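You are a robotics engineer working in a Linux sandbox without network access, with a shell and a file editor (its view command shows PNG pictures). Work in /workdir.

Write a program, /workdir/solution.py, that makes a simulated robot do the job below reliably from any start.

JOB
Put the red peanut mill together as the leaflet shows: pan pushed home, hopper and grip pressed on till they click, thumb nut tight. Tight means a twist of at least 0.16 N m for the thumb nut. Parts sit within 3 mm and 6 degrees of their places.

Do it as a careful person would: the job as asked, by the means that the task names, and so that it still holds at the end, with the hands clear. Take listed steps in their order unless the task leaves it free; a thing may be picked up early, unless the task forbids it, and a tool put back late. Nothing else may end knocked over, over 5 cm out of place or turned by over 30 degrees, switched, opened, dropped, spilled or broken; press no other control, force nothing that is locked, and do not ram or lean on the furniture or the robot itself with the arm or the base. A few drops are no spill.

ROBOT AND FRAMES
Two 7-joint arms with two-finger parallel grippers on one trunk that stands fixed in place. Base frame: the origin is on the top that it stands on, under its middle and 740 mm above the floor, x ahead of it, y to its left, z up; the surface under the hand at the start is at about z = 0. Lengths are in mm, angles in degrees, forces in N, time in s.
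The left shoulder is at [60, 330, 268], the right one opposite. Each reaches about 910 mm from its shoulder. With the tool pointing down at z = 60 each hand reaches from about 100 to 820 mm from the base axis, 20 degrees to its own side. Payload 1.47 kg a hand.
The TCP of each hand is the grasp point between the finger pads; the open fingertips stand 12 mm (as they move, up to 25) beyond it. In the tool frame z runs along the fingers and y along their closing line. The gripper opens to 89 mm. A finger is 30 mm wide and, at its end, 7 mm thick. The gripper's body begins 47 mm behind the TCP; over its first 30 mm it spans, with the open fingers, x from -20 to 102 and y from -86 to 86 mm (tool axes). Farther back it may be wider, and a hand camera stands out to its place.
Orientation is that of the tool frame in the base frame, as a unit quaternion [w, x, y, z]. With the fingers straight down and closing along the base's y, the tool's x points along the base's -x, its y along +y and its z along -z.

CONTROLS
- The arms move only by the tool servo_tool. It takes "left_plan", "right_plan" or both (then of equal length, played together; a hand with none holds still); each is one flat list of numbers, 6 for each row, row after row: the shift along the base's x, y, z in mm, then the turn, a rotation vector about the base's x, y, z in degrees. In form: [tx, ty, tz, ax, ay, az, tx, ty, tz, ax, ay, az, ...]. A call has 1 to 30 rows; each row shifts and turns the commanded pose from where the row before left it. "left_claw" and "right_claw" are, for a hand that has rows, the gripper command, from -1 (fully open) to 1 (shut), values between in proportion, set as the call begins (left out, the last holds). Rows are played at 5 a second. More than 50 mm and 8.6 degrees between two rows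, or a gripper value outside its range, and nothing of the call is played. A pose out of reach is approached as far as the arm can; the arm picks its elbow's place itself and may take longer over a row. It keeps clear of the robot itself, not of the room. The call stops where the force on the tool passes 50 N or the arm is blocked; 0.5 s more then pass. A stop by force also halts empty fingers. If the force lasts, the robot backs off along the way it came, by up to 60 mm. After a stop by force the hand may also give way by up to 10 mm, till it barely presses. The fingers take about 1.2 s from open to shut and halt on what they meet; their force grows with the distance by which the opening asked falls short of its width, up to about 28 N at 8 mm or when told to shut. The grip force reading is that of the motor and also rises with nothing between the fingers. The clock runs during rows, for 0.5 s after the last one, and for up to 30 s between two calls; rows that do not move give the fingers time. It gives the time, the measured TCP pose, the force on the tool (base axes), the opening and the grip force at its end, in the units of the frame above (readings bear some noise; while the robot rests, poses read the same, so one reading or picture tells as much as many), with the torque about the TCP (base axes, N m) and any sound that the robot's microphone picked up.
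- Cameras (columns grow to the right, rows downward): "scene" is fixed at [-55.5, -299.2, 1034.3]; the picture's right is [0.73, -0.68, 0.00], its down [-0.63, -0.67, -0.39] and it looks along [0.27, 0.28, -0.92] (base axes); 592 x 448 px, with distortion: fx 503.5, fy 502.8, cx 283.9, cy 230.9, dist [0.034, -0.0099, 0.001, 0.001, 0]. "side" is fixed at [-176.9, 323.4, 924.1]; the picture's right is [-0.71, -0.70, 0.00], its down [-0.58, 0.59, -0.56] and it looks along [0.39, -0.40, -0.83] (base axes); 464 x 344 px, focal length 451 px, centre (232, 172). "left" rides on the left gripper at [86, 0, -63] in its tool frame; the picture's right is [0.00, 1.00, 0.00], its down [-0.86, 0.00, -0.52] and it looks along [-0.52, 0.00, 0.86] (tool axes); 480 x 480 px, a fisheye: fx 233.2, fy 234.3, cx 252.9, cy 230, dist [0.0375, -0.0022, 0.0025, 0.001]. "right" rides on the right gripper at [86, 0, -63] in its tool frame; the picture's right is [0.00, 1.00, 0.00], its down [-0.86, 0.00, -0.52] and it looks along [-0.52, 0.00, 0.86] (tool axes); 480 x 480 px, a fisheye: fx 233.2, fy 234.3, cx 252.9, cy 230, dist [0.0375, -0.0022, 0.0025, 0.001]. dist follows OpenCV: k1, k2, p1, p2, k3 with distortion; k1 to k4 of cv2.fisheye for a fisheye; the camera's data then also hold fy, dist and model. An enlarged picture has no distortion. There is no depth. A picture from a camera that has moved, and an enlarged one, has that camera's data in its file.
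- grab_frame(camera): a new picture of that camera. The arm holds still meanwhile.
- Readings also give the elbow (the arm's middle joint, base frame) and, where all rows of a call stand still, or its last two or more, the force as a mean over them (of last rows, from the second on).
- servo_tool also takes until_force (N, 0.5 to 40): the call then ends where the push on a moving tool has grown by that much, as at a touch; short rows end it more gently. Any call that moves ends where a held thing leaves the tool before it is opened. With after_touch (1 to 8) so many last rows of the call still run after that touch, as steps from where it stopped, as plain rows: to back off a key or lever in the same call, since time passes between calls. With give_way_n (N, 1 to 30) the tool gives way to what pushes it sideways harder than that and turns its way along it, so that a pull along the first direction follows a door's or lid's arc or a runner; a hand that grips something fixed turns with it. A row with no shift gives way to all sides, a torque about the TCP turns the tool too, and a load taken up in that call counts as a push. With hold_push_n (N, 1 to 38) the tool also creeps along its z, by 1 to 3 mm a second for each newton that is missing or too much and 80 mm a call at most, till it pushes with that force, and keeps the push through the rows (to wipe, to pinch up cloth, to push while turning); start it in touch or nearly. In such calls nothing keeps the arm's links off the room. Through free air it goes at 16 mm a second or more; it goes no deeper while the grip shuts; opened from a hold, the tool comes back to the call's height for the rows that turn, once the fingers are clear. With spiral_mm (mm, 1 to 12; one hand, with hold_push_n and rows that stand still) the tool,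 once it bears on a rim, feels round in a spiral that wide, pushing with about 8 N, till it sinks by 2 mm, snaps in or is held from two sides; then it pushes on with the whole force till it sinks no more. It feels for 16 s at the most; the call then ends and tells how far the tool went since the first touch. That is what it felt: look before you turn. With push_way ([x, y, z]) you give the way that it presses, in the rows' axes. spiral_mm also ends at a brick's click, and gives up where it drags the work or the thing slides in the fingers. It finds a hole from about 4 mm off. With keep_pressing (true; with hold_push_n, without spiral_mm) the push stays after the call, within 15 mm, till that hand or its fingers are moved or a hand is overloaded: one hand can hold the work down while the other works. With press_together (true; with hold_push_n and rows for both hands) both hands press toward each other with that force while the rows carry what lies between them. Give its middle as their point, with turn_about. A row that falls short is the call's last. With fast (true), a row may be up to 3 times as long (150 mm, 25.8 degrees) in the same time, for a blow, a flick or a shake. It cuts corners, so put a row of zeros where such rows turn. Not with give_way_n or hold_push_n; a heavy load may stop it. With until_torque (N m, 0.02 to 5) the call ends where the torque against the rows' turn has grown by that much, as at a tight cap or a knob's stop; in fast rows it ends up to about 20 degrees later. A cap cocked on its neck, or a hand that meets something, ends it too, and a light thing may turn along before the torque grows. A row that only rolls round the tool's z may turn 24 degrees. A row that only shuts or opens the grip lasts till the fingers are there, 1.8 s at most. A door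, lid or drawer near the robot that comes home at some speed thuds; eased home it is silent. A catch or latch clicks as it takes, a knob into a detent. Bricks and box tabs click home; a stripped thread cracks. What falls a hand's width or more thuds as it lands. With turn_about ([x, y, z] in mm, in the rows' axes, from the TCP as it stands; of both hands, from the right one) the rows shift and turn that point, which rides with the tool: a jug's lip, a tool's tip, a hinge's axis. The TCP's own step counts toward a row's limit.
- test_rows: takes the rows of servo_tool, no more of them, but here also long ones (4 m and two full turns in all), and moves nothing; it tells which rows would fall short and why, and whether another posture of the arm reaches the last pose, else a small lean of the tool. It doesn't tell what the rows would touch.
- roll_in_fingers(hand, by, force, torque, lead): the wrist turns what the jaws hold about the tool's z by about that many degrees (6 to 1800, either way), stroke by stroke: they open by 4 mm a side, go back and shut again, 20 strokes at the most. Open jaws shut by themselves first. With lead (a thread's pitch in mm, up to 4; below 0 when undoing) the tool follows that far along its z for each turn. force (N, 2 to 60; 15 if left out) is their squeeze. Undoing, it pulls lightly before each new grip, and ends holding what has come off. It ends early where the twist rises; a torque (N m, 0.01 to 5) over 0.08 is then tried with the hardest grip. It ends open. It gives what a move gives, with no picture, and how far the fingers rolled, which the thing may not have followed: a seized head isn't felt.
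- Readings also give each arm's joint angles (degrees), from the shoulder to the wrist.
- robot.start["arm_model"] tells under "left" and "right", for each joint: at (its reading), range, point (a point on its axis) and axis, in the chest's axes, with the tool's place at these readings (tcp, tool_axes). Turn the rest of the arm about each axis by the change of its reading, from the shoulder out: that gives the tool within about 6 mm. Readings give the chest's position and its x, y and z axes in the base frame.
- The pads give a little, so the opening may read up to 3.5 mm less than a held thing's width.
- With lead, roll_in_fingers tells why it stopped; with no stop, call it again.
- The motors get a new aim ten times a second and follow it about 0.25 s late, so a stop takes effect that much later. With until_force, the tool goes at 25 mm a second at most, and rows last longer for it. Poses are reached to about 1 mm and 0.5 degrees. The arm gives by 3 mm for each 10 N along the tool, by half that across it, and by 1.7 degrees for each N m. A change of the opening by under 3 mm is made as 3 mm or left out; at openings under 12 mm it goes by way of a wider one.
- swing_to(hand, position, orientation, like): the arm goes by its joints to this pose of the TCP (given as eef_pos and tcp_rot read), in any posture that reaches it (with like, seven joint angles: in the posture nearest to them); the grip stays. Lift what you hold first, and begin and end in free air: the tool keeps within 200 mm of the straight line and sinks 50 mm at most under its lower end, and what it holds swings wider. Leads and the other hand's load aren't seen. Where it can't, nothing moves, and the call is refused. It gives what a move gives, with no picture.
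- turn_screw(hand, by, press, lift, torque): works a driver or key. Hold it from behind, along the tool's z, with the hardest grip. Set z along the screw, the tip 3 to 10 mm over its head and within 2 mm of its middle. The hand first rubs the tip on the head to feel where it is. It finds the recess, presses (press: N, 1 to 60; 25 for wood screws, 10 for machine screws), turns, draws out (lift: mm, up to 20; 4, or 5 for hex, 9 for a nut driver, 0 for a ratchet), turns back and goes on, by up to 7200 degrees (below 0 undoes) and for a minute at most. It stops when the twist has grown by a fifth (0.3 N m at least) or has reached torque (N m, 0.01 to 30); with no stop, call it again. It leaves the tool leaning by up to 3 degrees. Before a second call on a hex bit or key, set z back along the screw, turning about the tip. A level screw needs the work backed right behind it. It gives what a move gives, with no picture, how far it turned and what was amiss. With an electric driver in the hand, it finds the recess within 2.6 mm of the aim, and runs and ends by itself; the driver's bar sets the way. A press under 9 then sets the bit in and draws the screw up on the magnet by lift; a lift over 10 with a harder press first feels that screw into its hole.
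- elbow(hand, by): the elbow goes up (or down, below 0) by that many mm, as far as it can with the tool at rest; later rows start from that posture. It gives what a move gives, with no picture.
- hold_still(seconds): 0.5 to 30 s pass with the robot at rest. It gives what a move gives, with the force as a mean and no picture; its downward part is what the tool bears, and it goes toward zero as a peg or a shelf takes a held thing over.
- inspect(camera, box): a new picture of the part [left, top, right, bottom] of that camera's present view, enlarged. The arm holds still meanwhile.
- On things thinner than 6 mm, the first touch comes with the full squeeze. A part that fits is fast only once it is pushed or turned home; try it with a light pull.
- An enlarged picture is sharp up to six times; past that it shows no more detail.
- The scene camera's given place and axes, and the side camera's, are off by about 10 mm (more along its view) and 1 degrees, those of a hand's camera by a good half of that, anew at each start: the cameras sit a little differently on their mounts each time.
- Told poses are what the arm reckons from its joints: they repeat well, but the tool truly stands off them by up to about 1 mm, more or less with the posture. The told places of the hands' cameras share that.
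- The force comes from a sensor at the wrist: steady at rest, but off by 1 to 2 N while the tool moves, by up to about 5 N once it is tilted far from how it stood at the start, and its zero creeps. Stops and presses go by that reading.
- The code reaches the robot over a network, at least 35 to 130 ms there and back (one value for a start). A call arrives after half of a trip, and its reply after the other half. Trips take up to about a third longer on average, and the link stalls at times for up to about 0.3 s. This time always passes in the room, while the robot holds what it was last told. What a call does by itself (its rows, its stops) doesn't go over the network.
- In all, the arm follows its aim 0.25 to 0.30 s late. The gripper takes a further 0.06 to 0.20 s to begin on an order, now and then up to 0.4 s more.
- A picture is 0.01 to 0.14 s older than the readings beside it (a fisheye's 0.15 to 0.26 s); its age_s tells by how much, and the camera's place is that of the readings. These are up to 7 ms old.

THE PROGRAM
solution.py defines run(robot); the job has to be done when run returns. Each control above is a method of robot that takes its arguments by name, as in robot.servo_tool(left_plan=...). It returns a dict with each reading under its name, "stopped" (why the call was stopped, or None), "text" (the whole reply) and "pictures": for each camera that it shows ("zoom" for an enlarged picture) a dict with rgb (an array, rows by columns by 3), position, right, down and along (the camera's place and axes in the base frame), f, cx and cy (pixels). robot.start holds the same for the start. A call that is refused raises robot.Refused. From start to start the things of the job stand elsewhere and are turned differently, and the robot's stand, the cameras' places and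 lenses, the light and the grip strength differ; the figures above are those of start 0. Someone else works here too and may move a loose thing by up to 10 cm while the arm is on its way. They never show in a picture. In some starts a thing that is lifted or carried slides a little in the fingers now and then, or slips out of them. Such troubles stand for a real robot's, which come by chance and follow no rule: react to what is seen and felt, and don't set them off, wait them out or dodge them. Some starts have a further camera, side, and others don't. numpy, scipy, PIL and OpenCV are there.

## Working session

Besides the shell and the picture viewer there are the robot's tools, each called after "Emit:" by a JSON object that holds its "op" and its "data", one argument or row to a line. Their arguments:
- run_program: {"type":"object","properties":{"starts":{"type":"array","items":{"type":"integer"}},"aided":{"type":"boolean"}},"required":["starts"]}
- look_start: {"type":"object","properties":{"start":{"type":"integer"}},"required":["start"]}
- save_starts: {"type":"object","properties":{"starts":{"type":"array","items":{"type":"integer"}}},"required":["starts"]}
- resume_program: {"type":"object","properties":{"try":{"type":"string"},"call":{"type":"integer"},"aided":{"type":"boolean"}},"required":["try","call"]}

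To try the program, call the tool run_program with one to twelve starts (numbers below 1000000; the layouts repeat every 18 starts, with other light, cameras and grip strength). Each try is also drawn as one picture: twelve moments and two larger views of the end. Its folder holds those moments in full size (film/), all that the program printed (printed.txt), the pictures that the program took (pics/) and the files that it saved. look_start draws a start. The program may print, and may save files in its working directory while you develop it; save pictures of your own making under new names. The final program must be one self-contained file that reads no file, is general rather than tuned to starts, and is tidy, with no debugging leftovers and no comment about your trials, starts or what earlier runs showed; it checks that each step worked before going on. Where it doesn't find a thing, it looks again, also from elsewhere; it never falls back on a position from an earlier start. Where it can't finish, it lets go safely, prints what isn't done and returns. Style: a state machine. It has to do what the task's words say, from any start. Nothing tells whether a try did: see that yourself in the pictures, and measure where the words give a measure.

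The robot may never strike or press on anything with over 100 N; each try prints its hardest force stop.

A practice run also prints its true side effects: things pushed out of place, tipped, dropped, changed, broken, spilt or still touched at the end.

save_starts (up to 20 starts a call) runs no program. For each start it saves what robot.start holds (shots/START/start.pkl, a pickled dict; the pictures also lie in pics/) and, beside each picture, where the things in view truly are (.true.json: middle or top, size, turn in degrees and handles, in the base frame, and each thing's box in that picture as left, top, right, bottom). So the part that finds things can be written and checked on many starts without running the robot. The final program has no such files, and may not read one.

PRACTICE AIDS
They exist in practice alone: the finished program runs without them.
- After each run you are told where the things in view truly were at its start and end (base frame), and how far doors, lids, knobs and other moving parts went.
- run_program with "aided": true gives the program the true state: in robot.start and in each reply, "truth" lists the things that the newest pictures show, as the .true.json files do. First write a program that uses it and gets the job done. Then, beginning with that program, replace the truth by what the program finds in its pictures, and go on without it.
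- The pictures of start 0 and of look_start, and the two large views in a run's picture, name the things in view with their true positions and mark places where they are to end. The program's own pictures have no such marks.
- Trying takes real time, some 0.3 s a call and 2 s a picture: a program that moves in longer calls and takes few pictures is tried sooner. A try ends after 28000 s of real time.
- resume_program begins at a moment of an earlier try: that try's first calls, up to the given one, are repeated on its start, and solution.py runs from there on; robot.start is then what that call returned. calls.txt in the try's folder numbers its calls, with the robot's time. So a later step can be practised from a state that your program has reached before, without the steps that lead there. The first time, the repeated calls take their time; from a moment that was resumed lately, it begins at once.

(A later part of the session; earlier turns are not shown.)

```bash
cd /workdir; cat src/a_head.py src/i_plan.py
```

```text
"""Assembles the peanut mill as its leaflet shows.

Lengths are in mm, angles in degrees, poses are 4 x 4 matrices in the robot's base frame.
"""
import contextlib
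import functools
import itertools
from collections import Counter, namedtuple

import cv2
import numpy as np
from scipy.linalg import block_diag
from scipy.ndimage import map_coordinates
from scipy.optimize import least_squares
from scipy.spatial.transform import Rotation

HANDS = ("left", "right")
EX, EY, EZ = np.eye(3)


def other(hand):
    return HANDS[hand == "left"]


def side(hand):
    return 1 if hand == "left" else -1


# ---------------------------------------------------------------- poses

def unit(v):
    v = np.asarray(v, float)
    return v / (np.linalg.norm(v, axis=-1, keepdims=True) + 1e-12)


def pose(position=(0, 0, 0), rotation=None):
    T = np.eye(4)
    T[:3, 3] = position
    if rotation is not None:
        T[:3, :3] = rotation
    return T


def shift(x=0.0, y=0.0, z=0.0):
    return pose((x, y, z))


def turn(axis, degrees, about=(0, 0, 0)):
    R = Rotation.from_rotvec(unit(axis) * degrees, degrees=True).as_matrix()
    return pose(np.asarray(about, float) - R @ about, R)


def inv(T):
    return pose(-T[:3, :3].T @ T[:3, 3], T[:3, :3].T)


def apply(T, points):
    return np.asarray(points, float) @ T[:3, :3].T + T[:3, 3]


def rotvec(R):
    return Rotation.from_matrix(R[..., :3, :3]).as_rotvec(degrees=True)


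def twist(x):
    """The pose of a shift and a rotation vector in radians."""
    return pose(x[:3], Rotation.from_rotvec(x[3:6]).as_matrix())


def angle(a, b):
    return float(np.degrees(np.arccos(np.clip(unit(a) @ unit(b), -1, 1))))


def heading(v):
    return float(np.degrees(np.arctan2(v[1], v[0])))


def wrap(degrees, period=360):
    return (degrees + period / 2) % period - period / 2


def gap(A, B):
    """The distance and the angle between two poses."""
    return (float(np.linalg.norm(A[:3, 3] - B[:3, 3])),
            float(np.linalg.norm(rotvec(A[:3, :3] @ B[:3, :3].T))))


def blend(A, B, s):
    R = Rotation.from_rotvec(s * rotvec(B[:3, :3] @ A[:3, :3].T), degrees=True).as_matrix()
    return pose(A[:3, 3] + s * (B[:3, 3] - A[:3, 3]), R @ A[:3, :3])


def tool_down(position, yaw=0.0, lean=0.0):
    """Fingers down; the camera looks toward yaw, and the tips lean that way."""
    return pose(position) @ turn(EZ, yaw) @ turn(EY, 180 - lean)



# ---------------------------------------------------------------- choosing grasps and ways

ALL_ROUND = tuple(range(0, 360, 15))
GAPE = 14.0
LIFT = 128.0
SHOVE = 35.0
ENTRY_HEIGHT = 184.0
CLEAR_HEIGHT = 260.0

# Where the pads may bear on a part: the contact's middle, its half height, the part's width there,
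# the headings that the tool may take, and what it costs to hold the part there.
Hold = namedtuple("Hold", "middle span width headings cost")
HOLDS = {"pan": [Hold((0, -17, 22), 12, 14, (90, 270), 0), Hold((0, 14, 20), 15, 52, (90, 270), 0.3),
                 Hold((0, 38, 20), 15, 52, (90, 270), 0.6),
                 Hold((-16, 37.5, 18), 15, 75, (0, 180), 1), Hold((16, 37.5, 18), 15, 75, (0, 180), 1)],
         "burr": [Hold((0, 0, 18), 5, 51, ALL_ROUND, 0)],
         "auger": [Hold((0, 0, 69), 12, 18.8, ALL_ROUND, 0), Hold((0, 0, 41), 13, 30.6, ALL_ROUND, 2)],
         "hopper": [Hold((0, 0, 42), 14, 59, ALL_ROUND, 0)],
         "cover": [Hold((0, 0, 12), 4.5, 59, ALL_ROUND, 0)],
         "crank": [Hold((0, 0, 5), 5, 29, ALL_ROUND, 0), Hold((35, 0, 5), 5, 14, (0, 180), 0.8)],
         "nut": [Hold((0, 0, 9.5), 5.5, 26.8, ALL_ROUND, 0)],
         "grip": [Hold((0, 0, 27), 3.5, 29, ALL_ROUND, 0)]}

# The turn about its axis after which a part fits again, and how far from its seat it is lined up.
PERIODS = {"pan": 360, "burr": 180, "auger": 15, "hopper": 15, "cover": 15, "crank": 360, "nut": 15, "grip": 15}
GATES = {"pan": (0, -82, 1.5), "burr": (0, 0, 18), "auger": (0, 0, 108), "hopper": (0, 0, 18), "cover": (0, 0, 34),
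         "crank": (0, 0, 25), "nut": (0, 0, 16), "grip": (0, 0, 22)}

# Where the hand may leave a part, from its seat, and what that costs.
STOPS = {"pan": [((0, -short, 1.5), short / 60) for short in (0, 20, 40, 60)], "nut": [((0, 0, 9), 0)]}

# Where fingertips push a part home: the point, the direction, their opening, the tool's headings and its tilts.
Push = namedtuple("Push", "point way opening headings tilts")
PUSHES = {"pan": [Push((0, -30, 17), EY, 0, (0, 90, 180, 270), (-30, -15, 0, 15, 30, 45)),
                  Push((0, -10, 17), EY, 22, (90, 270), (-30, -15, 0, 15, 30))],
          "hopper": [Push((0, 0, 56), -EZ, 46, ALL_ROUND, (0,))], "grip": [Push((0, 0, 38), -EZ, 0, ALL_ROUND, (0,))]}

# The greatest tilt at which a part that is let go on the board still rights itself, and how far it may fall there.
RIGHTING = {"pan": 60, "burr": 60, "auger": 15, "hopper": 30, "cover": 60, "crank": 75, "nut": 60, "grip": 15}
TILTS = (0, 180, *range(15, 106, 15), *range(-15, -106, -15))
MOST_FALL = 9.0

Grasp = namedtuple("Grasp", "name pose width")
Option = namedtuple("Option", "cost hand posture way detail")


@functools.cache
def grasp_table(hold):
    """Tool poses in the part's frame, with their costs, leans, headings and numbers for their kinds."""
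    line = np.linspace(-hold.span, hold.span, 21)
    table = []
    for kind, (lean, aside, depth) in enumerate(itertools.product(
            range(-165, 181, 15), (0, -7, 7, -12, 12), (1.5, 3, 4.5, 7, 11, 16))):
        tool = tool_down((0, 0, 0), 0, lean) @ shift(aside, 0, depth)
        x, _, z = apply(inv(tool), np.outer(line, EZ)).T
        inside = np.min([15 - np.abs(x), -z, 38 + z], 0)
        borne = np.mean(np.clip(inside / 3, 0, 1)) * 2 * hold.span
        if borne > min(5.5, 0.9 * hold.span) and inside.max() > 2.5:
            cost = hold.cost + 8 / borne + max(0, 5 - inside.max()) / 2
            cost += abs(aside) / 60 + depth / 100 + (lean > 0) * 0.2
            tool = tool @ shift(z=-fingertip(hold.width))
            table += [(pose(hold.middle) @ turn(EZ, yaw) @ tool, cost, lean, yaw, kind) for yaw in hold.headings]
    return [np.array(column) for column in zip(*table)]


def raised(poses, offsets):
    poses = np.array(poses, float)
    poses[..., :3, 3] += offsets
    return poses


def approach(tools):
    """The ways down to some tool poses, the last stretch in the plane of the pads; they slant in toward a foot."""
    closing, spots = tools[..., :3, 1], tools[..., :3, 3]
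    near = raised(tools, 50 * unit(EZ - closing[..., 2:] * closing))
    top = np.minimum(spots[..., 2:] + LIFT, np.maximum(spots[..., 2:] + 60, CLEAR_HEIGHT))
    out = (spots - FEET[(spots[..., 1] < 0).astype(int)]) * (1, 1, 0)
    aside = unit(unit(out) + 0.5 * EX) * np.maximum(0, 175 - np.linalg.norm(out, axis=-1, keepdims=True))
    return np.stack([raised(near, aside + EZ * (top - near[..., 2, 3:])), near, tools], -3)


def stations(ways, spacing=30.0):
    """Poses all along the ways, from their ends back."""
    yield ways[:, -1]
    for leg in reversed(range(ways.shape[1] - 1)):
        a, b = ways[:, leg + 1], ways[:, leg]
        count = int(np.ceil(np.linalg.norm((a - b)[:, :3, 3], axis=1).max(initial=0) / spacing))
        yield from (a + (b - a) * (i + 1) / count for i in range(count))


def tightness(costs, things, poses, balls, least, enough):
    """The costs, raised where the spheres come near the things at any of the poses."""
    extra = np.where(np.isfinite(costs), 0, np.inf)
    for at in poses:
        alive = np.flatnonzero(np.isfinite(extra))
        if len(alive):
            batches = np.array_split(at[alive], 1 + len(alive) * len(balls) // 60000)
            room = np.concatenate([room_among(things, carried(batch, balls), enough) for batch in batches])
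            near = (np.maximum(0, enough - room) / (enough - least)) ** 2
            extra[alive] = np.maximum(extra[alive], np.where(room < least, np.inf, near))
    return costs + extra


def gripper_tightness(costs, things, ways, opening):
    costs = tightness(costs, things, stations(ways), pad_balls(opening), 1.0, 3.5)
    return tightness(costs, things, stations(ways), shell_balls(opening), 2, 12)


def grasp_tightness(costs, things, ways, width):
    costs = tightness(costs, things, [ways[:, -1]], pad_balls(width), 0.8, 2.5)
    return gripper_tightness(costs, things, ways, width + GAPE)


def slant_cost(tools):
    """Fingers that point down are best; they never point upward."""
    down = -tools[:, 2, 2]
    return np.where(down > -0.2, 1.5 * (1 - down), np.inf)


def landings(name, grasps, width):
    """For each of the tilts about the closing line and each grasp: the part's attitude, how high above the
    board it has to be let go for the gripper to stay clear, and what it costs to leave it so."""
    balls, points = np.vstack([gripper_balls(width + GAPE), pad_balls(width)]), BODIES[name].creases[::3, :3]
    attitudes, falls, costs = np.tile(UPRIGHT, (len(TILTS), len(grasps), 1, 1)), [], []
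    for tilt, attitude in zip(TILTS, attitudes):
        attitude[:, :3, :3] = Rotation.from_rotvec(tilt * unit(grasps[:, :3, 1] * (1, 1, 0)), degrees=True).as_matrix()
        tools = attitude @ grasps
        gripper = tools[:, 2, 3] + (tools[:, 2, :3] @ balls[:, :3].T - balls[:, 3]).min(1)
        falls.append(np.maximum(0, (attitude[:, 2, :3] @ points.T).min(1) - gripper + 2.5))
        rest = abs(tilt) / 6 if abs(tilt) <= RIGHTING[name] else 16 + abs(abs(tilt) - 90) / 5
        costs.append(np.where(falls[-1] > MOST_FALL, np.inf, rest + falls[-1] / 2 + slant_cost(tools)))
    return attitudes, np.array(falls), np.array(costs)


def backed_off(tools, ways, thing, opening):
    """The tool poses, moved against their ways till the pads just touch the thing."""
    for _ in range(20):
        overlap = -room_among([thing], carried(tools, pad_balls(opening)))
        tools = raised(tools, -np.maximum(0, overlap)[:, None] * ways)
    return tools


def least_of(labels, costs):
    """For each entry, the least cost among those with its label."""
    least = np.full(labels.max() + 1, np.inf)
    np.minimum.at(least, labels, costs)
    return least[labels]


def leading(labels, costs, count):
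    """Whether each entry is among the cheapest few of those with its label."""
    order = np.lexsort((costs, labels))
    rank = np.empty(len(order), int)
    rank[order] = np.arange(len(order)) - np.searchsorted(labels[order], labels[order])
    return (rank < count) & np.isfinite(costs)


def cheapest(options):
    return sorted(options, key=lambda option: option.cost)


class Planner:
    def __init__(self, arms, world):
        self.arms, self.world = arms, world

    def shared_reach(self, hand, ways, costs, attitudes, things):
        """The costs with the arm's strain, worked out once for each attitude of the tool."""
        alive = np.flatnonzero(np.isfinite(costs))
        _, first, back = np.unique(attitudes[alive], return_index=True, return_inverse=True)
        costs = costs.copy()
        costs[alive] += reach(self.arms[hand], ways[alive[first]], things)[0][back]
        return costs

    def options(self, hands, ways, costs, things, details, most=48):
        """The cheapest of some ways that an arm can follow."""
        best = np.argsort(costs)[:min(most, np.isfinite(costs).sum())]
        return cheapest(Option(costs[i] + strain, hand, posture, ways[i], details[i]) for hand in hands
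                        for i, strain, posture in zip(best, *reach(self.arms[hand], ways[best], things))
                        if strain < np.inf)

    def seating(self, name):
        """The part's paths into the mill with their costs; the crank is turned to its heading once it is on."""
        seat = self.world.seat(name)
        gate = seat @ pose(GATES[name])
        entry = raised(gate, EZ * (ENTRY_HEIGHT - gate[2, 3]))
        return [(self.world.mill @ np.array([entry, gate, seat @ pose(stop)] + [SEATS[name]] * (name == "crank")), cost)
                for stop, cost in STOPS.get(name, [((0, 0, 0), 0)])]

    def lifting_costs(self, name, place, ways, width, costs):
        """What it costs to come down on a part and to lift it."""
        own = [(BODIES[name], place)]
        costs = tightness(costs + slant_cost(ways[:, -1]), own, [ways[:, -1]], pad_balls(width), -1.3, -1)
        costs = grasp_tightness(costs, self.world.things(name), ways, width)
        return tightness(costs, own, stations(ways), gripper_balls(width + GAPE), 2, 4)

    def fitting_costs(self, name, path, grasps, width, costs):
        """What it costs to bring a part along a path into the mill and to draw the hand away."""
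        ways, things = path @ grasps[:, None], self.world.things(name)
        costs = costs + slant_cost(ways[:, -1])
        if name == "nut":
            costs[(grasps[:, 2, 2] > -0.998) | (np.hypot(*grasps[:, :2, 3].T) > 2.5)] = np.inf
        if name == "pan" and len(path) > 1:
            rest = [(body, at) for body, at in things if body is not BODIES["mill"]]
            costs += tightness(np.zeros(1), rest, stations(path[None]), body_balls(BODIES[name]), 2, 6)
            costs = gripper_tightness(costs, things, approach(ways[:, -1]), width + GAPE)
        return ways, grasp_tightness(costs, things, ways, width)

    def picks(self, name, place, paths):
        """Ways to pick a part up with a grasp in which it can be brought along one of the paths."""
        return cheapest(option for hold in HOLDS[name] for option in self.picks_at(name, place, paths, hold))

    def picks_at(self, name, place, paths, hold):
        things = self.world.things(name)
        grasps, priors, leans, yaws, kinds = grasp_table(hold)
        attitudes, twins = leans * 360 + yaws, kinds * 360 + yaws % PERIODS[name]
        ways, kept = approach(place @ grasps), True

        def wanted(costs):
            return np.where(np.isfinite(least_of(twins, costs)), 0, np.inf)

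        # The first round weighs only the ways' ends, and keeps the best few grasps of each attitude.
        for start in (2, 0):
            costs = self.lifting_costs(name, place, ways[:, start:], hold.width, np.where(kept, priors, np.inf))
            fittings = [self.fitting_costs(name, path[start:], grasps, hold.width, wanted(costs) + cost)
                        for path, cost in paths]
            kept = leading(attitudes, costs + least_of(twins, np.min([each for _, each in fittings], 0)), 2)
        for hand in HANDS:
            total = self.shared_reach(hand, ways, np.where(kept, costs, np.inf), attitudes, things)
            total += least_of(twins, np.min([self.shared_reach(hand, inward, each + wanted(total), attitudes, things)
                                             for inward, each in fittings], 0))
            total[~leading(attitudes, total, 1)] = np.inf
            picking = reach(self.arms[hand], ways[best := np.argsort(total)[:16]], things)
            yield from (Option(total[i], hand, posture, ways[i], Grasp(name, grasps[i], hold.width))
                        for i, strain, posture in zip(best, *picking) if total[i] + strain < np.inf)

    def detours(self, name, place, surcharge):
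        """Ways to pick a part up just to set it down better."""
        found = []
        for hold in HOLDS[name]:
            grasps, priors, leans, yaws, _ = grasp_table(hold)
            ways = approach(place @ grasps)
            costs = self.lifting_costs(name, place, ways[:, 2:], hold.width, priors + surcharge)
            alive = np.isfinite(costs)
            if alive.any():
                costs[alive] += landings(name, grasps[alive], hold.width)[2].min(0)
            costs[~leading(leans * 360 + yaws, costs, 2)] = np.inf
            costs = self.lifting_costs(name, place, ways, hold.width, costs)
            costs[~leading(leans * 360 + yaws, costs, 1)] = np.inf
            found += self.options(HANDS, ways, costs, self.world.things(name),
                                  [Grasp(name, grasp, hold.width) for grasp in grasps], 250)
        return cheapest(found)

    def fittings(self, hand, grasp):
        """Ways to bring the held part into the mill."""
        name, found = grasp.name, []
        turns = np.array([turn(EZ, spin) for spin in range(0, 360, PERIODS[name])])
        for path, cost in self.seating(name):
            ways, costs = self.fitting_costs(name, path, turns @ grasp.pose, grasp.width, cost)
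            found += self.options([hand], ways, costs, self.world.things(name), path @ turns[:, None])
        return cheapest(found)

    def awkwardness(self, name, spots, middle):
        """How crowded some spots are for a part, and how far they are from where the hands work best."""
        things = [thing for thing in self.world.things(name) if thing[0] not in FLOOR[:2]]
        room = room_among(things, np.c_[spots, np.full(len(spots), BODIES[name].radius)][:, None], 60)
        return (60 - room) / 25 + np.linalg.norm(spots[:, :2] - middle, axis=1) / 150

    def free_spots(self, hand, name):
        """Two good places on the board to set a part down, with their costs."""
        grid = itertools.product(range(-260, 261, 20), range(-100, 101, 20), [BOARD_TOP])
        spots = apply(self.world.board, list(grid))
        costs = self.awkwardness(name, spots, (350, 150 * side(hand)))
        for _ in range(2):
            yield spots[best := costs.argmin()], costs[best]
            costs[np.linalg.norm(spots - spots[best], axis=1) < 100] = np.inf

    def set_downs(self, hand, grasp):
        """Ways to set the held part down on the board, as nearly upright as the grasp allows."""
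        body, things, paths, costs = BODIES[grasp.name], self.world.things(grasp.name), [], []
        attitudes, falls, rests = (each[:, 0] for each in landings(grasp.name, grasp.pose[None], grasp.width))
        for (spot, crowding), i in itertools.product(self.free_spots(hand, grasp.name), np.argsort(rests)[:6]):
            lean = attitudes[i] @ pose(-body.centre)
            lean = shift(z=falls[i] - body.lowest(lean)) @ lean
            paths += [[pose(spot + z * EZ) @ turn(EZ, yaw) @ lean for z in (LIFT, 20, 0)] for yaw in ALL_ROUND]
            costs += [crowding + rests[i]] * len(ALL_ROUND)
        paths, solids = np.array(paths), [thing for thing in things if thing[0] not in FLOOR[:2]]
        ways = paths @ grasp.pose
        costs = tightness(np.array(costs), solids, [paths[:, -1]], body_balls(body), 3, 15)
        return self.options([hand], ways, grasp_tightness(costs, things, ways, grasp.width), things, paths, 150)

    def nudges(self, name):
        """Ways to shove a part toward free room with the shut fingers; one that stands on its edge topples."""
        place, things = self.world.loose[name], self.world.things(name)
        part, points = (BODIES[name], place), apply(place, BODIES[name].creases[::3, :3])
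        middle = points.mean(0)
        styles = list(itertools.product(ALL_ROUND, (90, 270), (-30, 0, 30), (-60, -40, 0, 40)))
        shoves = np.array([turn(EZ, style[0])[:3, 0] for style in styles])
        tools = np.array([tool_down(middle, yaw + roll, lean) @ turn(EX, tilt) for yaw, roll, tilt, lean in styles])
        tools = raised(tools, np.maximum(0, points[:, 2].min() + 3 + 15 * np.abs(tools[:, 2, :1]) - middle[2]) * EZ)
        tools = backed_off(tools @ shift(z=-fingertip(0)), shoves, part, 0)
        ready, end = (raised(tools, length * shoves) for length in (-6, SHOVE))
        ways = np.concatenate([approach(ready)[:, ::2], end[:, None]], 1)
        costs = slant_cost(ready) + self.awkwardness(name, middle + SHOVE * shoves, (350, 0))
        costs += np.linalg.norm(tools[:, :2, 3] - middle[:2], axis=1) / 20
        course = stations(raised(np.tile(UPRIGHT, (len(ways), 2, 1, 1)), shoves[:, None] * [[4], [SHOVE]]), 8)
        costs = tightness(costs, things, course, np.c_[points + 3 * EZ, np.zeros(len(points))], -0.5, 1)
        costs = tightness(costs, [part], stations(ways[:, :2]), gripper_balls(0), 2, 4)
        return self.options(HANDS, ways, gripper_tightness(costs, things, ways, 0), things, ways)

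    def pushes(self, name, short):
        """Ways to push a part home, or nearer to it, that stands short of its seat."""
        seat, things, found = self.world.mill @ self.world.seat(name), self.world.things(name), []
        for push, left in itertools.product(PUSHES[name], (0, 15, 35)[:1 + (short > 25) + (short > 45)]):
            tools = np.array([pose(push.point) @ turn(EX, tilt) @ tool_down((0, 0, 0), yaw) @
                              shift(z=-fingertip(push.opening)) for tilt in push.tilts for yaw in push.headings])
            tools = backed_off(tools, push.way, (BODIES[name], UPRIGHT), push.opening)
            ready, end = (seat @ raised(tools, -push.way * back) for back in (short + 7, left))
            ways = np.concatenate([approach(ready)[:, ::2], end[:, None]], 1)
            costs = gripper_tightness(slant_cost(ready) / 3 + left / 15, things, ways, push.opening)
            costs = tightness(costs, [(BODIES[name], UPRIGHT)], [tools], shell_balls(push.opening), 2, 6)
            found += self.options(HANDS, ways, costs, things, [(push.opening, left)] * len(ways))
        return cheapest(found)
```

```bash
cd /workdir; cat src/j_work.py src/d_rig.py
```

```text
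# ---------------------------------------------------------------- handling parts

TOUCH = 7.0
CRANK_PLAY = 1.8


class Worker(Scout):
    """Takes hold of parts, measures them against the mill and moves them near other things."""

    def __init__(self, rig, world):
        super().__init__(rig, world)
        self.exits = {hand: [] for hand in HANDS}
        self.attempt, self.flops = [], []

    def misgiving(self, option):
        """The option's cost, raised for each time that one much like it has ended in trouble."""
        return option.cost + 3 * sum(np.all(np.less(gap(option.way[-1], flop), (25, 20))) for flop in self.flops)

    def swept(self, option):
        arm = self.rig.arms[option.hand]
        return whole_arm(arm, arm.solve(option.way, option.posture, 12)[0]).reshape(-1, 4)

    def begin(self, options, opening=None):
        """Takes an arm to the start of the best of the options that it has a way to."""
        tried = []
        for option in sorted(options, key=self.misgiving):
            hand = option.hand
            if any(hand == each.hand and np.abs(option.posture - each.posture).max() < 25 for each in tried):
                continue
            if opening and abs(opening(option) - self.rig.opening(hand)) > 2:
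                self.rig.jaws(hand, opening(option))
            free = room_between(self.swept(option)[None], self.arm_balls(other(hand)))[0] > 40
            if free and self.travel(hand, option.posture) or self.make_room(hand) and self.travel(hand, option.posture):
                if self.rig.can_follow(hand, option.way[1:]):
                    self.attempt = [option.way[-1]]
                    return option
            tried.append(option)
        raise Blocked("no way was found")

    def creep(self, hand, goal):
        """Goes straight to a pose until something is touched; tells whether the hand fell short."""
        touched = self.rig.move(hand, goal, 25, until_force=TOUCH)
        return gap(self.rig.tool(hand), goal)[0] > (2 if touched else 4)

    def ease(self, hand, goals, way, limit):
        """Goes through poses a small step apart, yielding to side forces, until the hand pushes along the
        way with the limit or something snaps in; tells whether that happened."""
        rig, aside = self.rig, np.zeros(3)
        zero, snaps = rig.force(hand), rig.snaps
        for goal in goals:
            stopped = rig.move(hand, raised(goal, aside), 25, until_force=limit + 4)
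            force = rig.force(hand) - zero
            if stopped or -force @ way > limit or rig.snaps > snaps:
                return True
            across = force - (force @ way) * way
            aside += 0.1 * across * (np.linalg.norm(across) > 1.5)
        return False

    def withdraw(self, hand):
        """Goes back out by the way that the hand came in."""
        while self.exits[hand]:
            goal = self.exits[hand].pop()
            if all(self.rig.move(hand, goal, until_force=15) for _ in range(2)):
                raise Trouble(f"the {hand} hand was caught on its way out")

    def let_go(self, hand):
        grasp, self.load[hand] = self.load[hand], None
        self.rig.jaws(hand, grasp.width + GAPE)
        self.withdraw(hand)

    def holding(self, hand):
        return self.load[hand] is not None and -3.6 < self.rig.opening(hand) - self.load[hand].width < 3

    def check_hold(self, hand):
        if not self.holding(hand):
            raise Trouble(f"the {self.load[hand].name} isn't in the {hand} hand")

    def held(self, hand):
        return self.rig.tool(hand) @ inv(self.load[hand].pose)

    def confirm(self, hand, name, place):
        """Where a part lies, by a look from the hand that is about to take it."""
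        body, things = BODIES[name], self.world.things(name)
        views = [self.rig.look(hand, apply(place, body.centre), body.radius + 15)]
        fit = best_fit(body, [place], views, (2.5, 2.5, 0.4, 0.7, 0.7, 2.5), things)
        if fit.points < 60:
            return place
        if fit.score < 0.42:
            rival = best_fit(body, [place], views, (12, 12, 0.4, 0.7, 0.7, 12), things)
            if fit.score < 0.25 or rival.beats(fit, 0.08):
                raise Trouble(f"the {name} isn't where it was")
        return fit.pose

    def take(self, options, place):
        """Shuts a hand on a part; tells which hand."""
        option = self.begin(options, lambda option: option.detail.width + GAPE)
        hand, grasp = option.hand, option.detail
        self.exits[hand] = []
        for station in (1, 2):
            place = self.confirm(hand, grasp.name, place)
            way = approach(place @ grasp.pose)
            self.exits[hand].append(way[station - 1])
            if self.creep(hand, way[station]):
                raise Trouble(f"the {hand} hand met something on its way to the {grasp.name}")
        self.rig.jaws(hand, 0)
        self.load[hand] = grasp
        self.check_hold(hand)
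        return hand

    def watch(self, hand, point, tool, shun, front):
        """Sets the other hand's camera where it sees a point from another side than this hand's will."""
        own = unit((tool @ self.rig.mounts[hand])[:3, 3] - point)

        def dislike(eyes):
            lines = unit(eyes - point)
            return (4 * (lines @ own) ** 2 + 6 * (lines @ tool[:3, 1]) ** 2 + 2 * lines[:, 2] +
                    8 * np.maximum(0, 0.2 - lines @ front) + np.linalg.norm(eyes - point, axis=1) / 100)

        return self.aim(other(hand), point, [260, 320, 400], [30, 47, 62], dislike, shun)

    def anchor(self, views, point, name, place):
        """Sets the cameras' poses right by the mill as their views show it, the named part aside."""
        world, part = self.world, [(BODIES[name], place)]
        found = [(view, Fit(world.assembly(name), world.mill, [view], (1.5, 1.5, 1, 0.2, 0.2, 0.5), part,
                            apply(inv(world.mill), point))) for view in views]
        sure = [fit for _, fit in found if fit.points > 150]
        drifts = [np.hypot(*(apply(fit.pose @ inv(world.mill), point) - point)[:2]) for fit in sure if fit.score > 0.25]
        if sure and max(drifts, default=np.inf) > 3.5:
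            raise Moved("the mill isn't where it was")
        if len(sure) == 2 and min(fit.score for fit in sure) > 0.3:
            world.mill = level(blend(sure[0].pose, sure[1].pose, 0.5), BOARD_TOP)
        for view, fit in found:
            if fit.score > 0.25:
                view.camera = world.mill @ inv(fit.pose) @ view.camera
        if "crank" in world.seats and name in ("nut", "grip") and len(views) > 1:
            others = [thing for thing in world.mounted(name) if thing[0] is not BODIES["crank"]] + part
            fit = best_fit(BODIES["crank"], [world.mill @ world.seats["crank"]], views, (0.6, 0.6, 0.6, 1, 1.2, 3),
                           others, pivot=np.zeros(3), play=0.2, frame=world.mill)
            if fit.score < 0.25:
                raise Moved("the crank isn't as it was")
            world.turn_crank(inv(world.mill) @ fit.pose)

    def measure(self, hand, cameras, point, radius, at_mill):
        """Finds out how the part sits in the hand."""
        self.check_hold(hand)
        grasp, held = self.load[hand], self.held(hand)
        views = [self.rig.look(camera, point, radius) for camera in cameras]
        if at_mill:
            self.anchor(views, point, grasp.name, held)
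        tool, things = self.rig.tool(hand), self.world.things(grasp.name)

        def fitted(pivots, spread):
            guesses = [tool @ turn(EY, pivot, (0, 0, 12)) @ inv(grasp.pose) for pivot in pivots]
            return best_fit(BODIES[grasp.name], guesses, views, spread, things, pivot=apply(grasp.pose, (0, 0, 12)),
                            play=0.2, frame=tool)

        fit = fitted([0], (2.5, 1.2, 2.5, 1.5, 4, 1.5))
        if fit.score < 0.42:
            rival = fitted(range(-60, 61, 15), (5, 1.2, 5, 2, 7, 2))
            fit = rival if rival.beats(fit, 0.04) else fit
        if fit.score < 0.25:
            raise Trouble(f"the {grasp.name} wasn't made out in the {hand} hand")
        place = by_lugs(fit.pose, views, things) if grasp.name == "burr" else fit.pose
        self.load[hand] = grasp._replace(pose=inv(place) @ tool)

    def swivel(self, hand):
        """Turns the held crank about the rod till it points as the leaflet shows, and on by its play."""
        def pointing():
            return heading((inv(world.mill) @ self.held(hand))[:3, 0])

        world = self.world
        aim = -np.clip(pointing(), -CRANK_PLAY, CRANK_PLAY)
        for _ in range(4):
            start, off = self.rig.tool(hand), pointing() - aim
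            if abs(off) > 0.8:
                spins = np.linspace(0, -off, 2 + int(abs(off) / 4))[1:]
                self.ease(hand, [turn(EZ, spin, world.mill[:3, 3]) @ start for spin in spins], -EZ, 8)
        world.square = 0.0
        world.turn_crank(SEATS["crank"] @ turn(EZ, pointing() - aim))
        self.exits[hand] = [shift(z=55) @ self.rig.tool(hand)]

    def screw_down(self, hand):
        """Rolls the held nut on until it is tight; tells whether it is."""
        for _ in range(6):
            reply = self.rig.call("roll_in_fingers", hand=hand, by=1800, lead=1.0, torque=0.25, force=20)
            self.rig.aims[hand], self.rig.settled = self.rig.tool(hand), False
            self.exits[hand] = [shift(z=55) @ self.rig.tool(hand)]
            if reply["stopped"]:
                return "torque asked for" in reply["stopped"]
        return False


# ---------------------------------------------------------------- the robot

class Trouble(Exception):
    """A step didn't go as planned."""


class Refusal(Trouble):
    """The robot wouldn't carry out a call."""


class Blocked(Trouble):
    """No arm has a way to where it is needed."""


class Moved(Trouble):
    """The mill isn't where it was last seen."""


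def told_camera(picture):
    u, _, v = np.linalg.svd(np.c_[picture["right"], picture["down"], picture["along"]])
    return pose(picture["position"], u @ v)


class Rig:
    """The robot's controls and latest readings, in terms of poses."""

    def __init__(self, robot):
        self.robot, self.now, self.snaps = robot, robot.start, 0
        chest = pose(self.now["chest position"], np.array(self.now["chest axes"]).T)
        self.arms = {hand: Arm(self.now["arm_model"][hand], chest) for hand in HANDS}
        self.lenses = {hand: self.now["pictures"][hand] for hand in HANDS}
        self.mounts = {hand: inv(self.tool(hand)) @ told_camera(self.lenses[hand]) for hand in HANDS}
        self.aims = {hand: self.tool(hand) for hand in HANDS}
        self.settled = False

    def call(self, name, **arguments):
        try:
            reply = getattr(self.robot, name)(**arguments)
        except self.robot.Refused as refusal:
            raise Refusal(f"{name} was refused: {refusal}") from None
        if "left_eef_pos" in reply:
            self.now = reply
        self.snaps += "snap" in reply["text"]
        return reply

    def tool(self, hand):
        w, x, y, z = self.now[hand + "_tcp_rot"]
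        return pose(self.now[hand + "_eef_pos"], Rotation.from_quat((x, y, z, w)).as_matrix())

    def joints(self, hand):
        return np.array(self.now[hand + "_joint angles"], float)

    def opening(self, hand):
        return float(np.clip(self.now[hand + "_width"], 0, FULL_OPENING))

    def force(self, hand):
        return np.array(self.now[hand + "_force"], float)

    def rows(self, hand, rows, **options):
        """Plays the rows; tells whether they were stopped."""
        self.settled = False
        return bool(self.call("servo_tool", **{hand + "_plan": np.ravel(rows).tolist()}, **options)["stopped"])

    def step(self, hand, offset, swing=(0, 0, 0), speed=100.0, **options):
        """Shifts and turns the commanded pose; tells whether that was stopped."""
        count = max(1, int(np.ceil(max(np.linalg.norm(offset) * 5 / speed, np.linalg.norm(swing) / 6))))
        row = np.r_[offset, swing] / count
        stopped = any(self.rows(hand, [row] * min(30, count - done), **options) for done in range(0, count, 30))
        aim = self.aims[hand]
        aim = pose(aim[:3, 3] + offset, turn(swing, np.linalg.norm(swing))[:3, :3] @ aim[:3, :3])
        self.aims[hand] = self.tool(hand) if stopped else aim
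        return stopped

    def move(self, hand, goal, speed=100.0, **options):
        """Goes straight to a pose, making up for some of the last miss; tells whether it was stopped."""
        here = self.aims[hand] = blend(self.aims[hand], self.tool(hand), 0.3)
        return self.step(hand, goal[:3, 3] - here[:3, 3], rotvec(goal @ inv(here)), speed, **options)

    def can_follow(self, hand, way):
        """Whether the robot would take the hand straight through some poses."""
        rows = [np.r_[(b - a)[:3, 3], rotvec(b @ inv(a))] for a, b in itertools.pairwise([self.aims[hand], *way])]
        return "fall short" not in self.call("test_rows", **{hand + "_plan": np.ravel(rows).tolist()})["text"]

    def swing(self, hand, posture):
        """Swings to a posture; tells whether the arm took about that one."""
        goal = self.arms[hand].chain(posture)[0][0]
        x, y, z, w = Rotation.from_matrix(goal[:3, :3]).as_quat().tolist()
        self.settled = False
        try:
            reply = self.call("swing_to", hand=hand, position=goal[:3, 3].tolist(), orientation=[w, x, y, z],
                              like=posture.tolist())
        except Refusal:
            return False
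        self.aims[hand] = goal
        if gap(self.tool(hand), goal)[0] > 5:
            self.aims[hand] = self.tool(hand)
            raise Trouble(f"the {hand} arm's swing was cut short: {reply['stopped']}")
        return np.abs(self.joints(hand) - posture).max() < 45

    def jaws(self, hand, opening):
        self.rows(hand, np.zeros(6), **{hand + "_claw": float(np.clip(1 - 2 * opening / FULL_OPENING, -1, 1))})

    def rest(self):
        if not self.settled:
            self.call("hold_still", seconds=0.5)
        self.settled = True

    def look(self, hand, point, radius):
        """An enlarged picture of the surroundings of a point."""
        self.rest()
        tool = self.tool(hand)
        lens = View(self.lenses[hand], tool @ self.mounts[hand])
        size = np.array(lens.rgb.shape[1::-1])
        half = np.clip(radius * lens.scale(point), size.min() / 12, size.min() / 3.6)
        middle = np.clip(lens.project(point)[0], half, size - half)
        box = np.rint(np.r_[middle - half, middle + half]).astype(int).tolist()
        picture = self.call("inspect", camera=hand, box=box)["pictures"]["zoom"]
        screens = [screen for each in HANDS for screen in gripper_screens(self.tool(each), self.opening(each))]
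        return View(picture, lens.camera, screens)
```

```bash
cd /workdir; cat src/k_job.py
```

```text
# ---------------------------------------------------------------- the job

ORDER = ("pan", "burr", "auger", "hopper", "cover", "crank", "nut", "grip")
CLICKS = ("hopper", "grip")
CATCH = 1.5
TOLERANCE = 2.2
MOST_SETBACKS = 10
MOST_REPEATS = 25

# The parts that have to be felt home, and how far short of their seats they can be worked on.
SLACK = {"pan": 75, "hopper": 6, "nut": 12, "grip": 8}


def inward(name):
    """The way that a part goes in, in the frame of its seat."""
    return EY if name == "pan" else -EZ


class Job(Worker):
    """The state machine: each state does one step, checks it and returns the next state."""

    def __init__(self, robot):
        super().__init__(Rig(robot), World())
        self.planner = Planner(self.rig.arms, self.world)
        self.felt, self.last_seen, self.reviewed = set(), {}, False
        self.setbacks, self.repeats = Counter(), Counter()
        self.part = self.hand = self.path = None
        self.cameras = []

    def run(self):
        state = self.survey
        while state:
            state = self.advance(state)

    def advance(self, state):
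        try:
            self.repeats[self.part, state.__name__] += 1
            if self.repeats[self.part, state.__name__] > MOST_REPEATS and state != self.give_up:
                return self.give_up
            return state()
        except Trouble as trouble:
            print(f"{self.part or 'bench'}, {state.__name__}: {trouble}")
            self.flops, self.attempt = self.flops + self.attempt, []
            self.setbacks[self.part] += 1
            if self.setbacks[self.part] >= MOST_SETBACKS:
                return self.give_up
            return self.follow_mill if isinstance(trouble, Moved) else self.recover

    # ---- what the states share

    def seat(self):
        return self.world.mill @ self.world.seat(self.part)

    def short(self, name):
        """How far a part that is in the mill stands short of its seat."""
        return -(inv(self.world.seat(name)) @ self.world.seats[name])[:3, 3] @ inward(name)

    def done(self, name):
        if name not in self.world.seats or self.short(name) > TOLERANCE:
            return False
        if name == "crank":
            return abs(heading(self.world.seats[name][:3, 0])) < 3.2
        return name in self.felt or name not in SLACK

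    def front(self):
        """The side from which the part is best seen in the mill, if there is one."""
        return -self.world.mill[:3, 1] * (self.part == "pan")

    def tool_for(self, station):
        """The tool's pose that brings the held part to a station of its path, which is given from its seat."""
        return self.seat() @ station @ self.load[self.hand].pose

    def focus(self, station):
        return apply(self.seat() @ station, (0, 45, 20) if self.part == "pan" else (0, 0, 0))

    def bring(self, options, at_mill):
        """Takes the held part to the start of a path, and measures there how it sits in the hand."""
        name, hand, grasp = self.part, self.hand, self.load[self.hand]
        option = self.begin(options)
        self.check_hold(hand)
        self.path = inv(self.seat()) @ option.detail
        watched = self.watch(hand, self.focus(self.path[1]), option.way[1], self.swept(option), self.front() * at_mill)
        self.cameras = [hand] + [other(hand)] * watched
        point = apply(self.held(hand), BODIES[name].centre) - 45 * EZ
        self.measure(hand, self.cameras, point, 125, at_mill)
        slid, turned = gap(self.load[hand].pose, grasp.pose)
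        if slid > 5 or turned > 7:
            raise Trouble("it has shifted in the fingers")

    def line_up(self, station):
        """Brings the held part to a station, as the cameras see it."""
        for _ in range(3):
            before = self.tool_for(station)
            self.measure(self.hand, self.cameras, self.focus(station), 75, True)
            shifted, turned = gap(self.tool_for(station), before)
            if shifted > 6 or turned > 7:
                raise Trouble("it has shifted in the fingers")
            self.creep(self.hand, self.tool_for(station))
            if shifted < 1 and turned < 1.5:
                break

    def fit_in_mill(self, views, point, places):
        """The part's fit, if it shows near one of some poses in the mill's frame, the likeliest first."""
        name, world = self.part, self.world
        self.anchor(views, point, name, world.mill @ places[0])
        spread = (1, 3.5, 0.4, 0.5, 0.5, 1.5) if name == "pan" else (1, 1, 3, 2, 2, 3)
        fit = best_fit(BODIES[name], world.mill @ np.array(places), views, spread, world.mounted(name),
                       pivot=np.zeros(3), play=0.2, frame=self.seat())
        shows = fit.score > 0.15 and not shows_through(BODIES[name], fit.pose, views, world.mounted(name))
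        return fit if shows else None

    def sits(self, place):
        """Notes how the part sits if a pose has it in the mill as it should be; tells whether it has."""
        name, world, way = self.part, self.world, inward(self.part)
        off = inv(self.seat()) @ place
        short, aside = -off[:3, 3] @ way, np.linalg.norm(np.cross(off[:3, 3], way))
        if aside > 4.5 or angle(off[:3, 2], EZ) > 6 or not -6 < short < SLACK.get(name, TOLERANCE):
            return False
        world.loose.pop(name, None)
        if short > TOLERANCE:
            self.felt.discard(name)
        world.seats[name] = world.seat(name) @ pose(-way * short * (name in SLACK and name not in self.felt))
        if name == "crank":
            world.square = 0.0
            world.turn_crank(inv(world.mill) @ place)
        return True

    def take_in_place(self):
        """Takes hold of the part where it sits in the mill."""
        place = self.world.mill @ self.world.seats[self.part]
        path = np.array([place, place, self.seat() if self.part == "crank" else place])
        hand = self.take(self.planner.picks(self.part, place, [(path, 0)]), place)
        self.cameras = [hand]
        return hand

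    def find_again(self, place):
        """Looks at the part where the hand has just left it."""
        self.last_seen[self.part] = apply(place, BODIES[self.part].centre)
        self.examine(self.part, place)
        return self.choose

    def free_hands(self):
        """Takes the hands out into free air; they keep only a loose part that they still hold."""
        for hand, load in self.load.items():
            if load and (not self.holding(hand) or load.name in self.world.seats):
                self.last_seen[load.name] = apply(self.held(hand), BODIES[load.name].centre)
                self.let_go(hand)
            self.withdraw(hand)

    # ---- the states

    def survey(self):
        """Finds the mill, the furniture and the parts, and calibrates the cameras on the mill."""
        world, shots = self.world, self.sweep()
        views = [view for _, _, view in shots]
        if not world.spot_mill(views):
            raise Trouble("the mill wasn't found")
        for hand in HANDS:
            self.calibrate(hand)
        for hand, tool, view in shots:
            view.camera = tool @ self.rig.mounts[hand]
        world.board, world.leaflet = find_furniture(views, world.mounted())
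        chart = Chart(views)
        for name in RESTS:
            self.locate(name, chart, tumbled=False)
        return self.choose

    def choose(self):
        """Goes on with the first part that isn't done."""
        self.part, self.attempt = next((name for name in ORDER if not self.done(name)), None), []
        if self.part is None:
            return self.review
        if self.part in self.world.loose and self.sits(self.world.loose[self.part]):
            return self.choose
        if self.part in self.world.seats:
            return {"crank": self.straighten, "nut": self.tighten}.get(self.part, self.press)
        if self.part not in self.world.loose:
            return self.seek
        return self.gauge if self.part == "crank" else self.pick

    def seek(self):
        """Looks for the part round the place where it was last seen, and on the mill."""
        last, mill = self.last_seen.pop(self.part, None), apply(self.world.mill, (0, -10, 80))
        if last is None:
            return self.take_stock
        if self.locate(self.part, Chart(self.views_round(last))):
            return self.choose
        if self.locate(self.part, Chart(self.close_views(mill, 125), range(16, 170, 8), around(mill, 110)), 2):
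            return self.choose
        return self.take_stock

    def take_stock(self):
        """Looks all over the bench for the parts that aren't in the mill; any of them may have been moved."""
        chart = Chart([view for _, _, view in self.sweep(PATCHES + OUTSKIRTS)])
        for name, place in list(self.world.loose.items()):
            self.examine(name, place)
        if not self.locate(self.part, chart, 6):
            self.setbacks[self.part] += 2
            raise Trouble("it wasn't found")
        return self.choose

    def gauge(self):
        """Finds how the auger's square is turned."""
        auger = self.world.mill @ SEATS["auger"]
        views = self.close_views(apply(auger, SQUARE.centre), 25)
        fit = best_fit(SQUARE, [auger @ turn(EZ, spin) for spin in range(0, 90, 15)], views,
                       (1, 1, 0.7, 0.2, 0.2, 7), self.world.mounted("auger"))
        if fit.score < 0.25:
            raise Moved("the auger's square wasn't made out")
        self.world.square = wrap(heading((inv(auger) @ fit.pose)[:3, 0]), 90)
        return self.carry if any(self.load.values()) else self.pick

    def pick(self):
        """Takes the part so that it can go into the mill or, failing that, be set down in a better place."""
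        name, place = self.part, self.world.loose[self.part]
        options = self.planner.picks(name, place, self.planner.seating(name))
        if not options or options[0].cost > 7 or self.setbacks[name]:
            options = cheapest(options + self.planner.detours(name, place, 3 + 3 * self.repeats[name, "set_down"]))
        self.last_seen[name] = apply(place, BODIES[name].centre)
        try:
            self.hand = self.take(options, place)
        except Blocked:
            return self.nudge
        del self.world.loose[name]
        self.withdraw(self.hand)
        self.check_hold(self.hand)
        return self.carry

    def nudge(self):
        """Shoves a part that can't be taken as it lies."""
        name, place = self.part, self.world.loose[self.part]
        option = self.begin(self.planner.nudges(name), lambda option: 0)
        hand, (above, ready, end) = option.hand, option.way
        self.confirm(hand, name, place)
        self.exits[hand] = [above]
        if self.creep(hand, ready):
            raise Trouble(f"the {hand} hand met something on its way to the {name}")
        self.exits[hand].append(ready)
        self.creep(hand, end)
        place = pose(self.rig.tool(hand)[:3, 3] - ready[:3, 3]) @ place
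        self.withdraw(hand)
        return self.find_again(place)

    def carry(self):
        """Brings the part over the mill, if it is held so that it can go in."""
        options = self.planner.fittings(self.hand, self.load[self.hand])
        if not options or options[0].cost > 6 + 3 * self.repeats[self.part, "set_down"]:
            return self.set_down
        try:
            self.bring(options, True)
        except Blocked:
            return self.set_down
        return self.insert

    def set_down(self):
        """Stands the part on a free spot, to be taken anew."""
        self.bring(self.planner.set_downs(self.hand, self.load[self.hand]), False)
        hand, (above, near, spot) = self.hand, self.path
        self.exits[hand] = [self.tool_for(above)]
        if self.creep(hand, self.tool_for(near)):
            raise Trouble("the spot to set it down on isn't free")
        self.ease(hand, [shift(z=height) @ self.tool_for(spot) for height in (8, 4, 2, 0, -2, -4)], -EZ, 2)
        place = self.held(hand)
        self.let_go(hand)
        return self.find_again(place)

    def insert(self):
        """Lines the part up just short of its place and eases it in."""
        hand, name, way, (entry, gate, stop, *_) = self.hand, self.part, inward(self.part), self.path
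        length = back = (stop - gate)[:3, 3] @ way
        self.exits[hand] = [self.tool_for(entry)]
        if self.creep(hand, self.tool_for(gate)):
            raise Trouble("it met something on its way to the mill")
        self.exits[hand].append(self.tool_for(gate))
        for across, along in (0, 0), (0, 0), *arc(0.8, count=4):
            self.line_up(raised(stop, -way * back))
            aim = raised(stop, across * EX + along * np.cross(way, EX))
            steps = [d for d in np.arange(-1, back - 1, 2)[::-1] if d < 7 or d > length - 17 or d % 16 == 15]
            self.ease(hand, [self.tool_for(raised(aim, -way * d)) for d in steps], self.seat()[:3, :3] @ way, 3)
            self.check_hold(hand)
            short = (stop - inv(self.seat()) @ self.held(hand))[:3, 3] @ way
            if short < 1.5 + CATCH * (name in CLICKS):
                break
            back = min(length, short + 4)
            self.creep(hand, self.tool_for(raised(stop, -way * back)))
        else:
            raise Trouble("it wouldn't go in")
        self.exits[hand] = [shift(z=(entry - stop)[2, 3]) @ self.rig.tool(hand)]
        self.world.seats[name] = self.world.seat(name) @ pose(way * (way @ stop[:3, 3]))
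        self.felt.discard(name)
        if name == "crank":
            self.swivel(hand)
        if name == "nut" and self.screw_down(hand):
            self.felt.add(name)
            self.world.seats[name] = SEATS[name]
        self.let_go(hand)
        return self.verify

    def verify(self):
        """Looks at the part in the mill from where the hands are and, in doubt, from better places."""
        name, world, seat = self.part, self.world, self.world.seat(self.part)
        places = [world.seats.get(name, seat)]
        point = apply(world.mill @ places[0], (0, 0, 20) if name == "pan" else BODIES[name].centre)
        views, self.cameras = [self.rig.look(hand, point, 80) for hand in self.cameras], []
        fit = self.fit_in_mill(views, point, places)
        if fit and fit.score > 0.3 and self.sits(fit.pose):
            return self.choose
        places += [seat @ pose(-inward(name) * short) for short in np.arange(0, np.abs(GATES[name]).max(), 7)]
        places += [seat @ turn(EZ, spin) for spin in range(8, 360, 8) if name == "crank"]
        fit = self.fit_in_mill(self.close_views(point, 100, self.front()), point, places)
        if fit and fit.score > 0.3 and self.sits(fit.pose):
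            return self.choose
        world.seats.pop(name, None)
        self.last_seen[name] = point
        if fit:
            self.examine(name, fit.pose)
        return self.choose

    def press(self):
        """Pushes the pan home, or presses the hopper or the grip on till it clicks."""
        name, world = self.part, self.world
        option = self.begin(self.planner.pushes(name, max(0, self.short(name))), lambda option: option.detail[0])
        hand, (above, ready, end), left = option.hand, option.way, option.detail[1]
        way, point = unit((end - ready)[:3, 3]), self.seat()[:3, 3]
        self.anchor([self.rig.look(hand, point, 100)], point, name, world.mill @ world.seats[name])
        self.exits[hand], snaps = [above], self.rig.snaps
        if self.creep(hand, ready):
            raise Trouble(f"the {hand} hand met something on its way to push")
        self.exits[hand].append(ready)
        self.creep(hand, raised(end, -4 * way))
        goals = [raised(end, way * d) for d in ([0] if left else np.arange(-2, 16, 1.5))]
        touched = self.ease(hand, goals, way, 28 if name in CLICKS else 4)
        missing = (end - self.rig.tool(hand))[:3, 3] @ way
        self.withdraw(hand)
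        if missing > 3 or not (touched or left):
            raise Trouble("it wasn't felt to go home")
        world.seats[name] = world.seat(name) @ pose(-inward(name) * left)
        if self.rig.snaps > snaps or not (left or name in CLICKS):
            self.felt.add(name)
        elif name in CLICKS and self.repeats[name, "press"] % 2 == 0:
            return self.tug
        self.cameras = [hand]
        return self.verify

    def tug(self):
        """Tries a part that wasn't heard to click with a light pull.

        If it comes off it is put on anew, the hopper with its other end down: only one of its ends clicks.
        """
        self.hand = hand = self.take_in_place()
        held_fast = self.ease(hand, [shift(z=height) @ self.rig.tool(hand) for height in (1.5, 3, 4.5, 6)], EZ, 4)
        self.check_hold(hand)
        if held_fast:
            self.felt.add(self.part)
            self.let_go(hand)
            return self.verify
        del self.world.seats[self.part]
        if self.part == "hopper":
            self.load[hand] = self.load[hand]._replace(pose=turned_over("hopper") @ self.load[hand].pose)
        self.withdraw(hand)
        return self.carry

    def straighten(self):
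        """Takes the crank where it sits and turns it to its heading; the nut has to be tried again after that."""
        hand = self.take_in_place()
        self.felt.discard("nut")
        self.swivel(hand)
        self.let_go(hand)
        return self.verify

    def tighten(self):
        """Takes the nut where it sits and rolls it on."""
        hand = self.take_in_place()
        if not self.screw_down(hand):
            raise Trouble("it didn't get tight")
        self.felt.add("nut")
        self.world.seats["nut"] = SEATS["nut"]
        self.let_go(hand)
        return self.verify

    def review(self):
        """Makes sure that the later steps haven't shaken the pan out, and takes the hands clear."""
        if not self.reviewed:
            self.part, self.reviewed = "pan", True
            return self.verify
        for hand in HANDS:
            self.retire(hand)
        print("The mill is assembled.")

    def recover(self):
        """Gets the hands free and goes on from what they hold."""
        self.free_hands()
        self.cameras = []
        if self.world.leaflet is None:
            return self.survey
        if any(self.load.values()):
            return self.gauge if self.part == "crank" else self.carry
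        if self.part is None:
            return self.choose
        self.world.loose.pop(self.part, None)
        last = self.last_seen.get(self.part)
        at_mill = last is not None and np.hypot(*(last - self.seat()[:3, 3])[:2]) < (100 if self.part == "pan" else 45)
        return self.verify if at_mill or self.part in self.world.seats else self.choose

    def follow_mill(self):
        """Finds the mill anew, and how its crank is turned."""
        self.free_hands()
        world, last = self.world, self.world.mill
        world.mill_in_doubt = True
        if not world.spot_mill(self.views_round(last[:3, 3])):
            world.spot_mill([view for _, _, view in self.sweep()])
        world.mill_in_doubt = False
        views = self.close_views(apply(world.mill, (0, 0, 90)), 125)
        guesses = [last] + [world.mill @ turn(EZ, spin) for spin in (0, 90, 180, 270)]
        fit = max((Fit(world.stack(), guess, views, (4, 4, 0.7, 0.2, 0.2, 2)) for guess in guesses),
                  key=lambda fit: fit.evidence)
        if fit.score < 0.3:
            raise Moved("the mill wasn't found")
        world.mill = level(fit.pose, BOARD_TOP)
        if "crank" in world.seats:
            guesses = [world.mill @ turn(EZ, spin) @ world.seats["crank"] for spin in range(0, 360, 12)]
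            fit = best_fit(BODIES["crank"], guesses, views, (0.6, 0.6, 0.6, 1, 1, 6), world.mounted("crank"),
                           pivot=np.zeros(3))
            world.turn_crank(inv(world.mill) @ fit.pose)
        return self.recover

    def give_up(self):
        """Sets down what is held, takes the hands clear and tells what is left."""
        with contextlib.suppress(Trouble):
            self.free_hands()
            if any(self.load.values()):
                self.set_down()
        for hand in HANDS:
            with contextlib.suppress(Trouble):
                if self.load[hand]:
                    self.exits[hand] = [self.rig.tool(hand)]
                    self.creep(hand, shift(z=-self.rig.tool(hand)[2, 3]) @ self.rig.tool(hand))
                    self.let_go(hand)
                self.retire(hand)
        print("Not done:", ", ".join(name for name in ORDER if not self.done(name)) or "the last check")


def run(robot):
    Job(robot).run()
```

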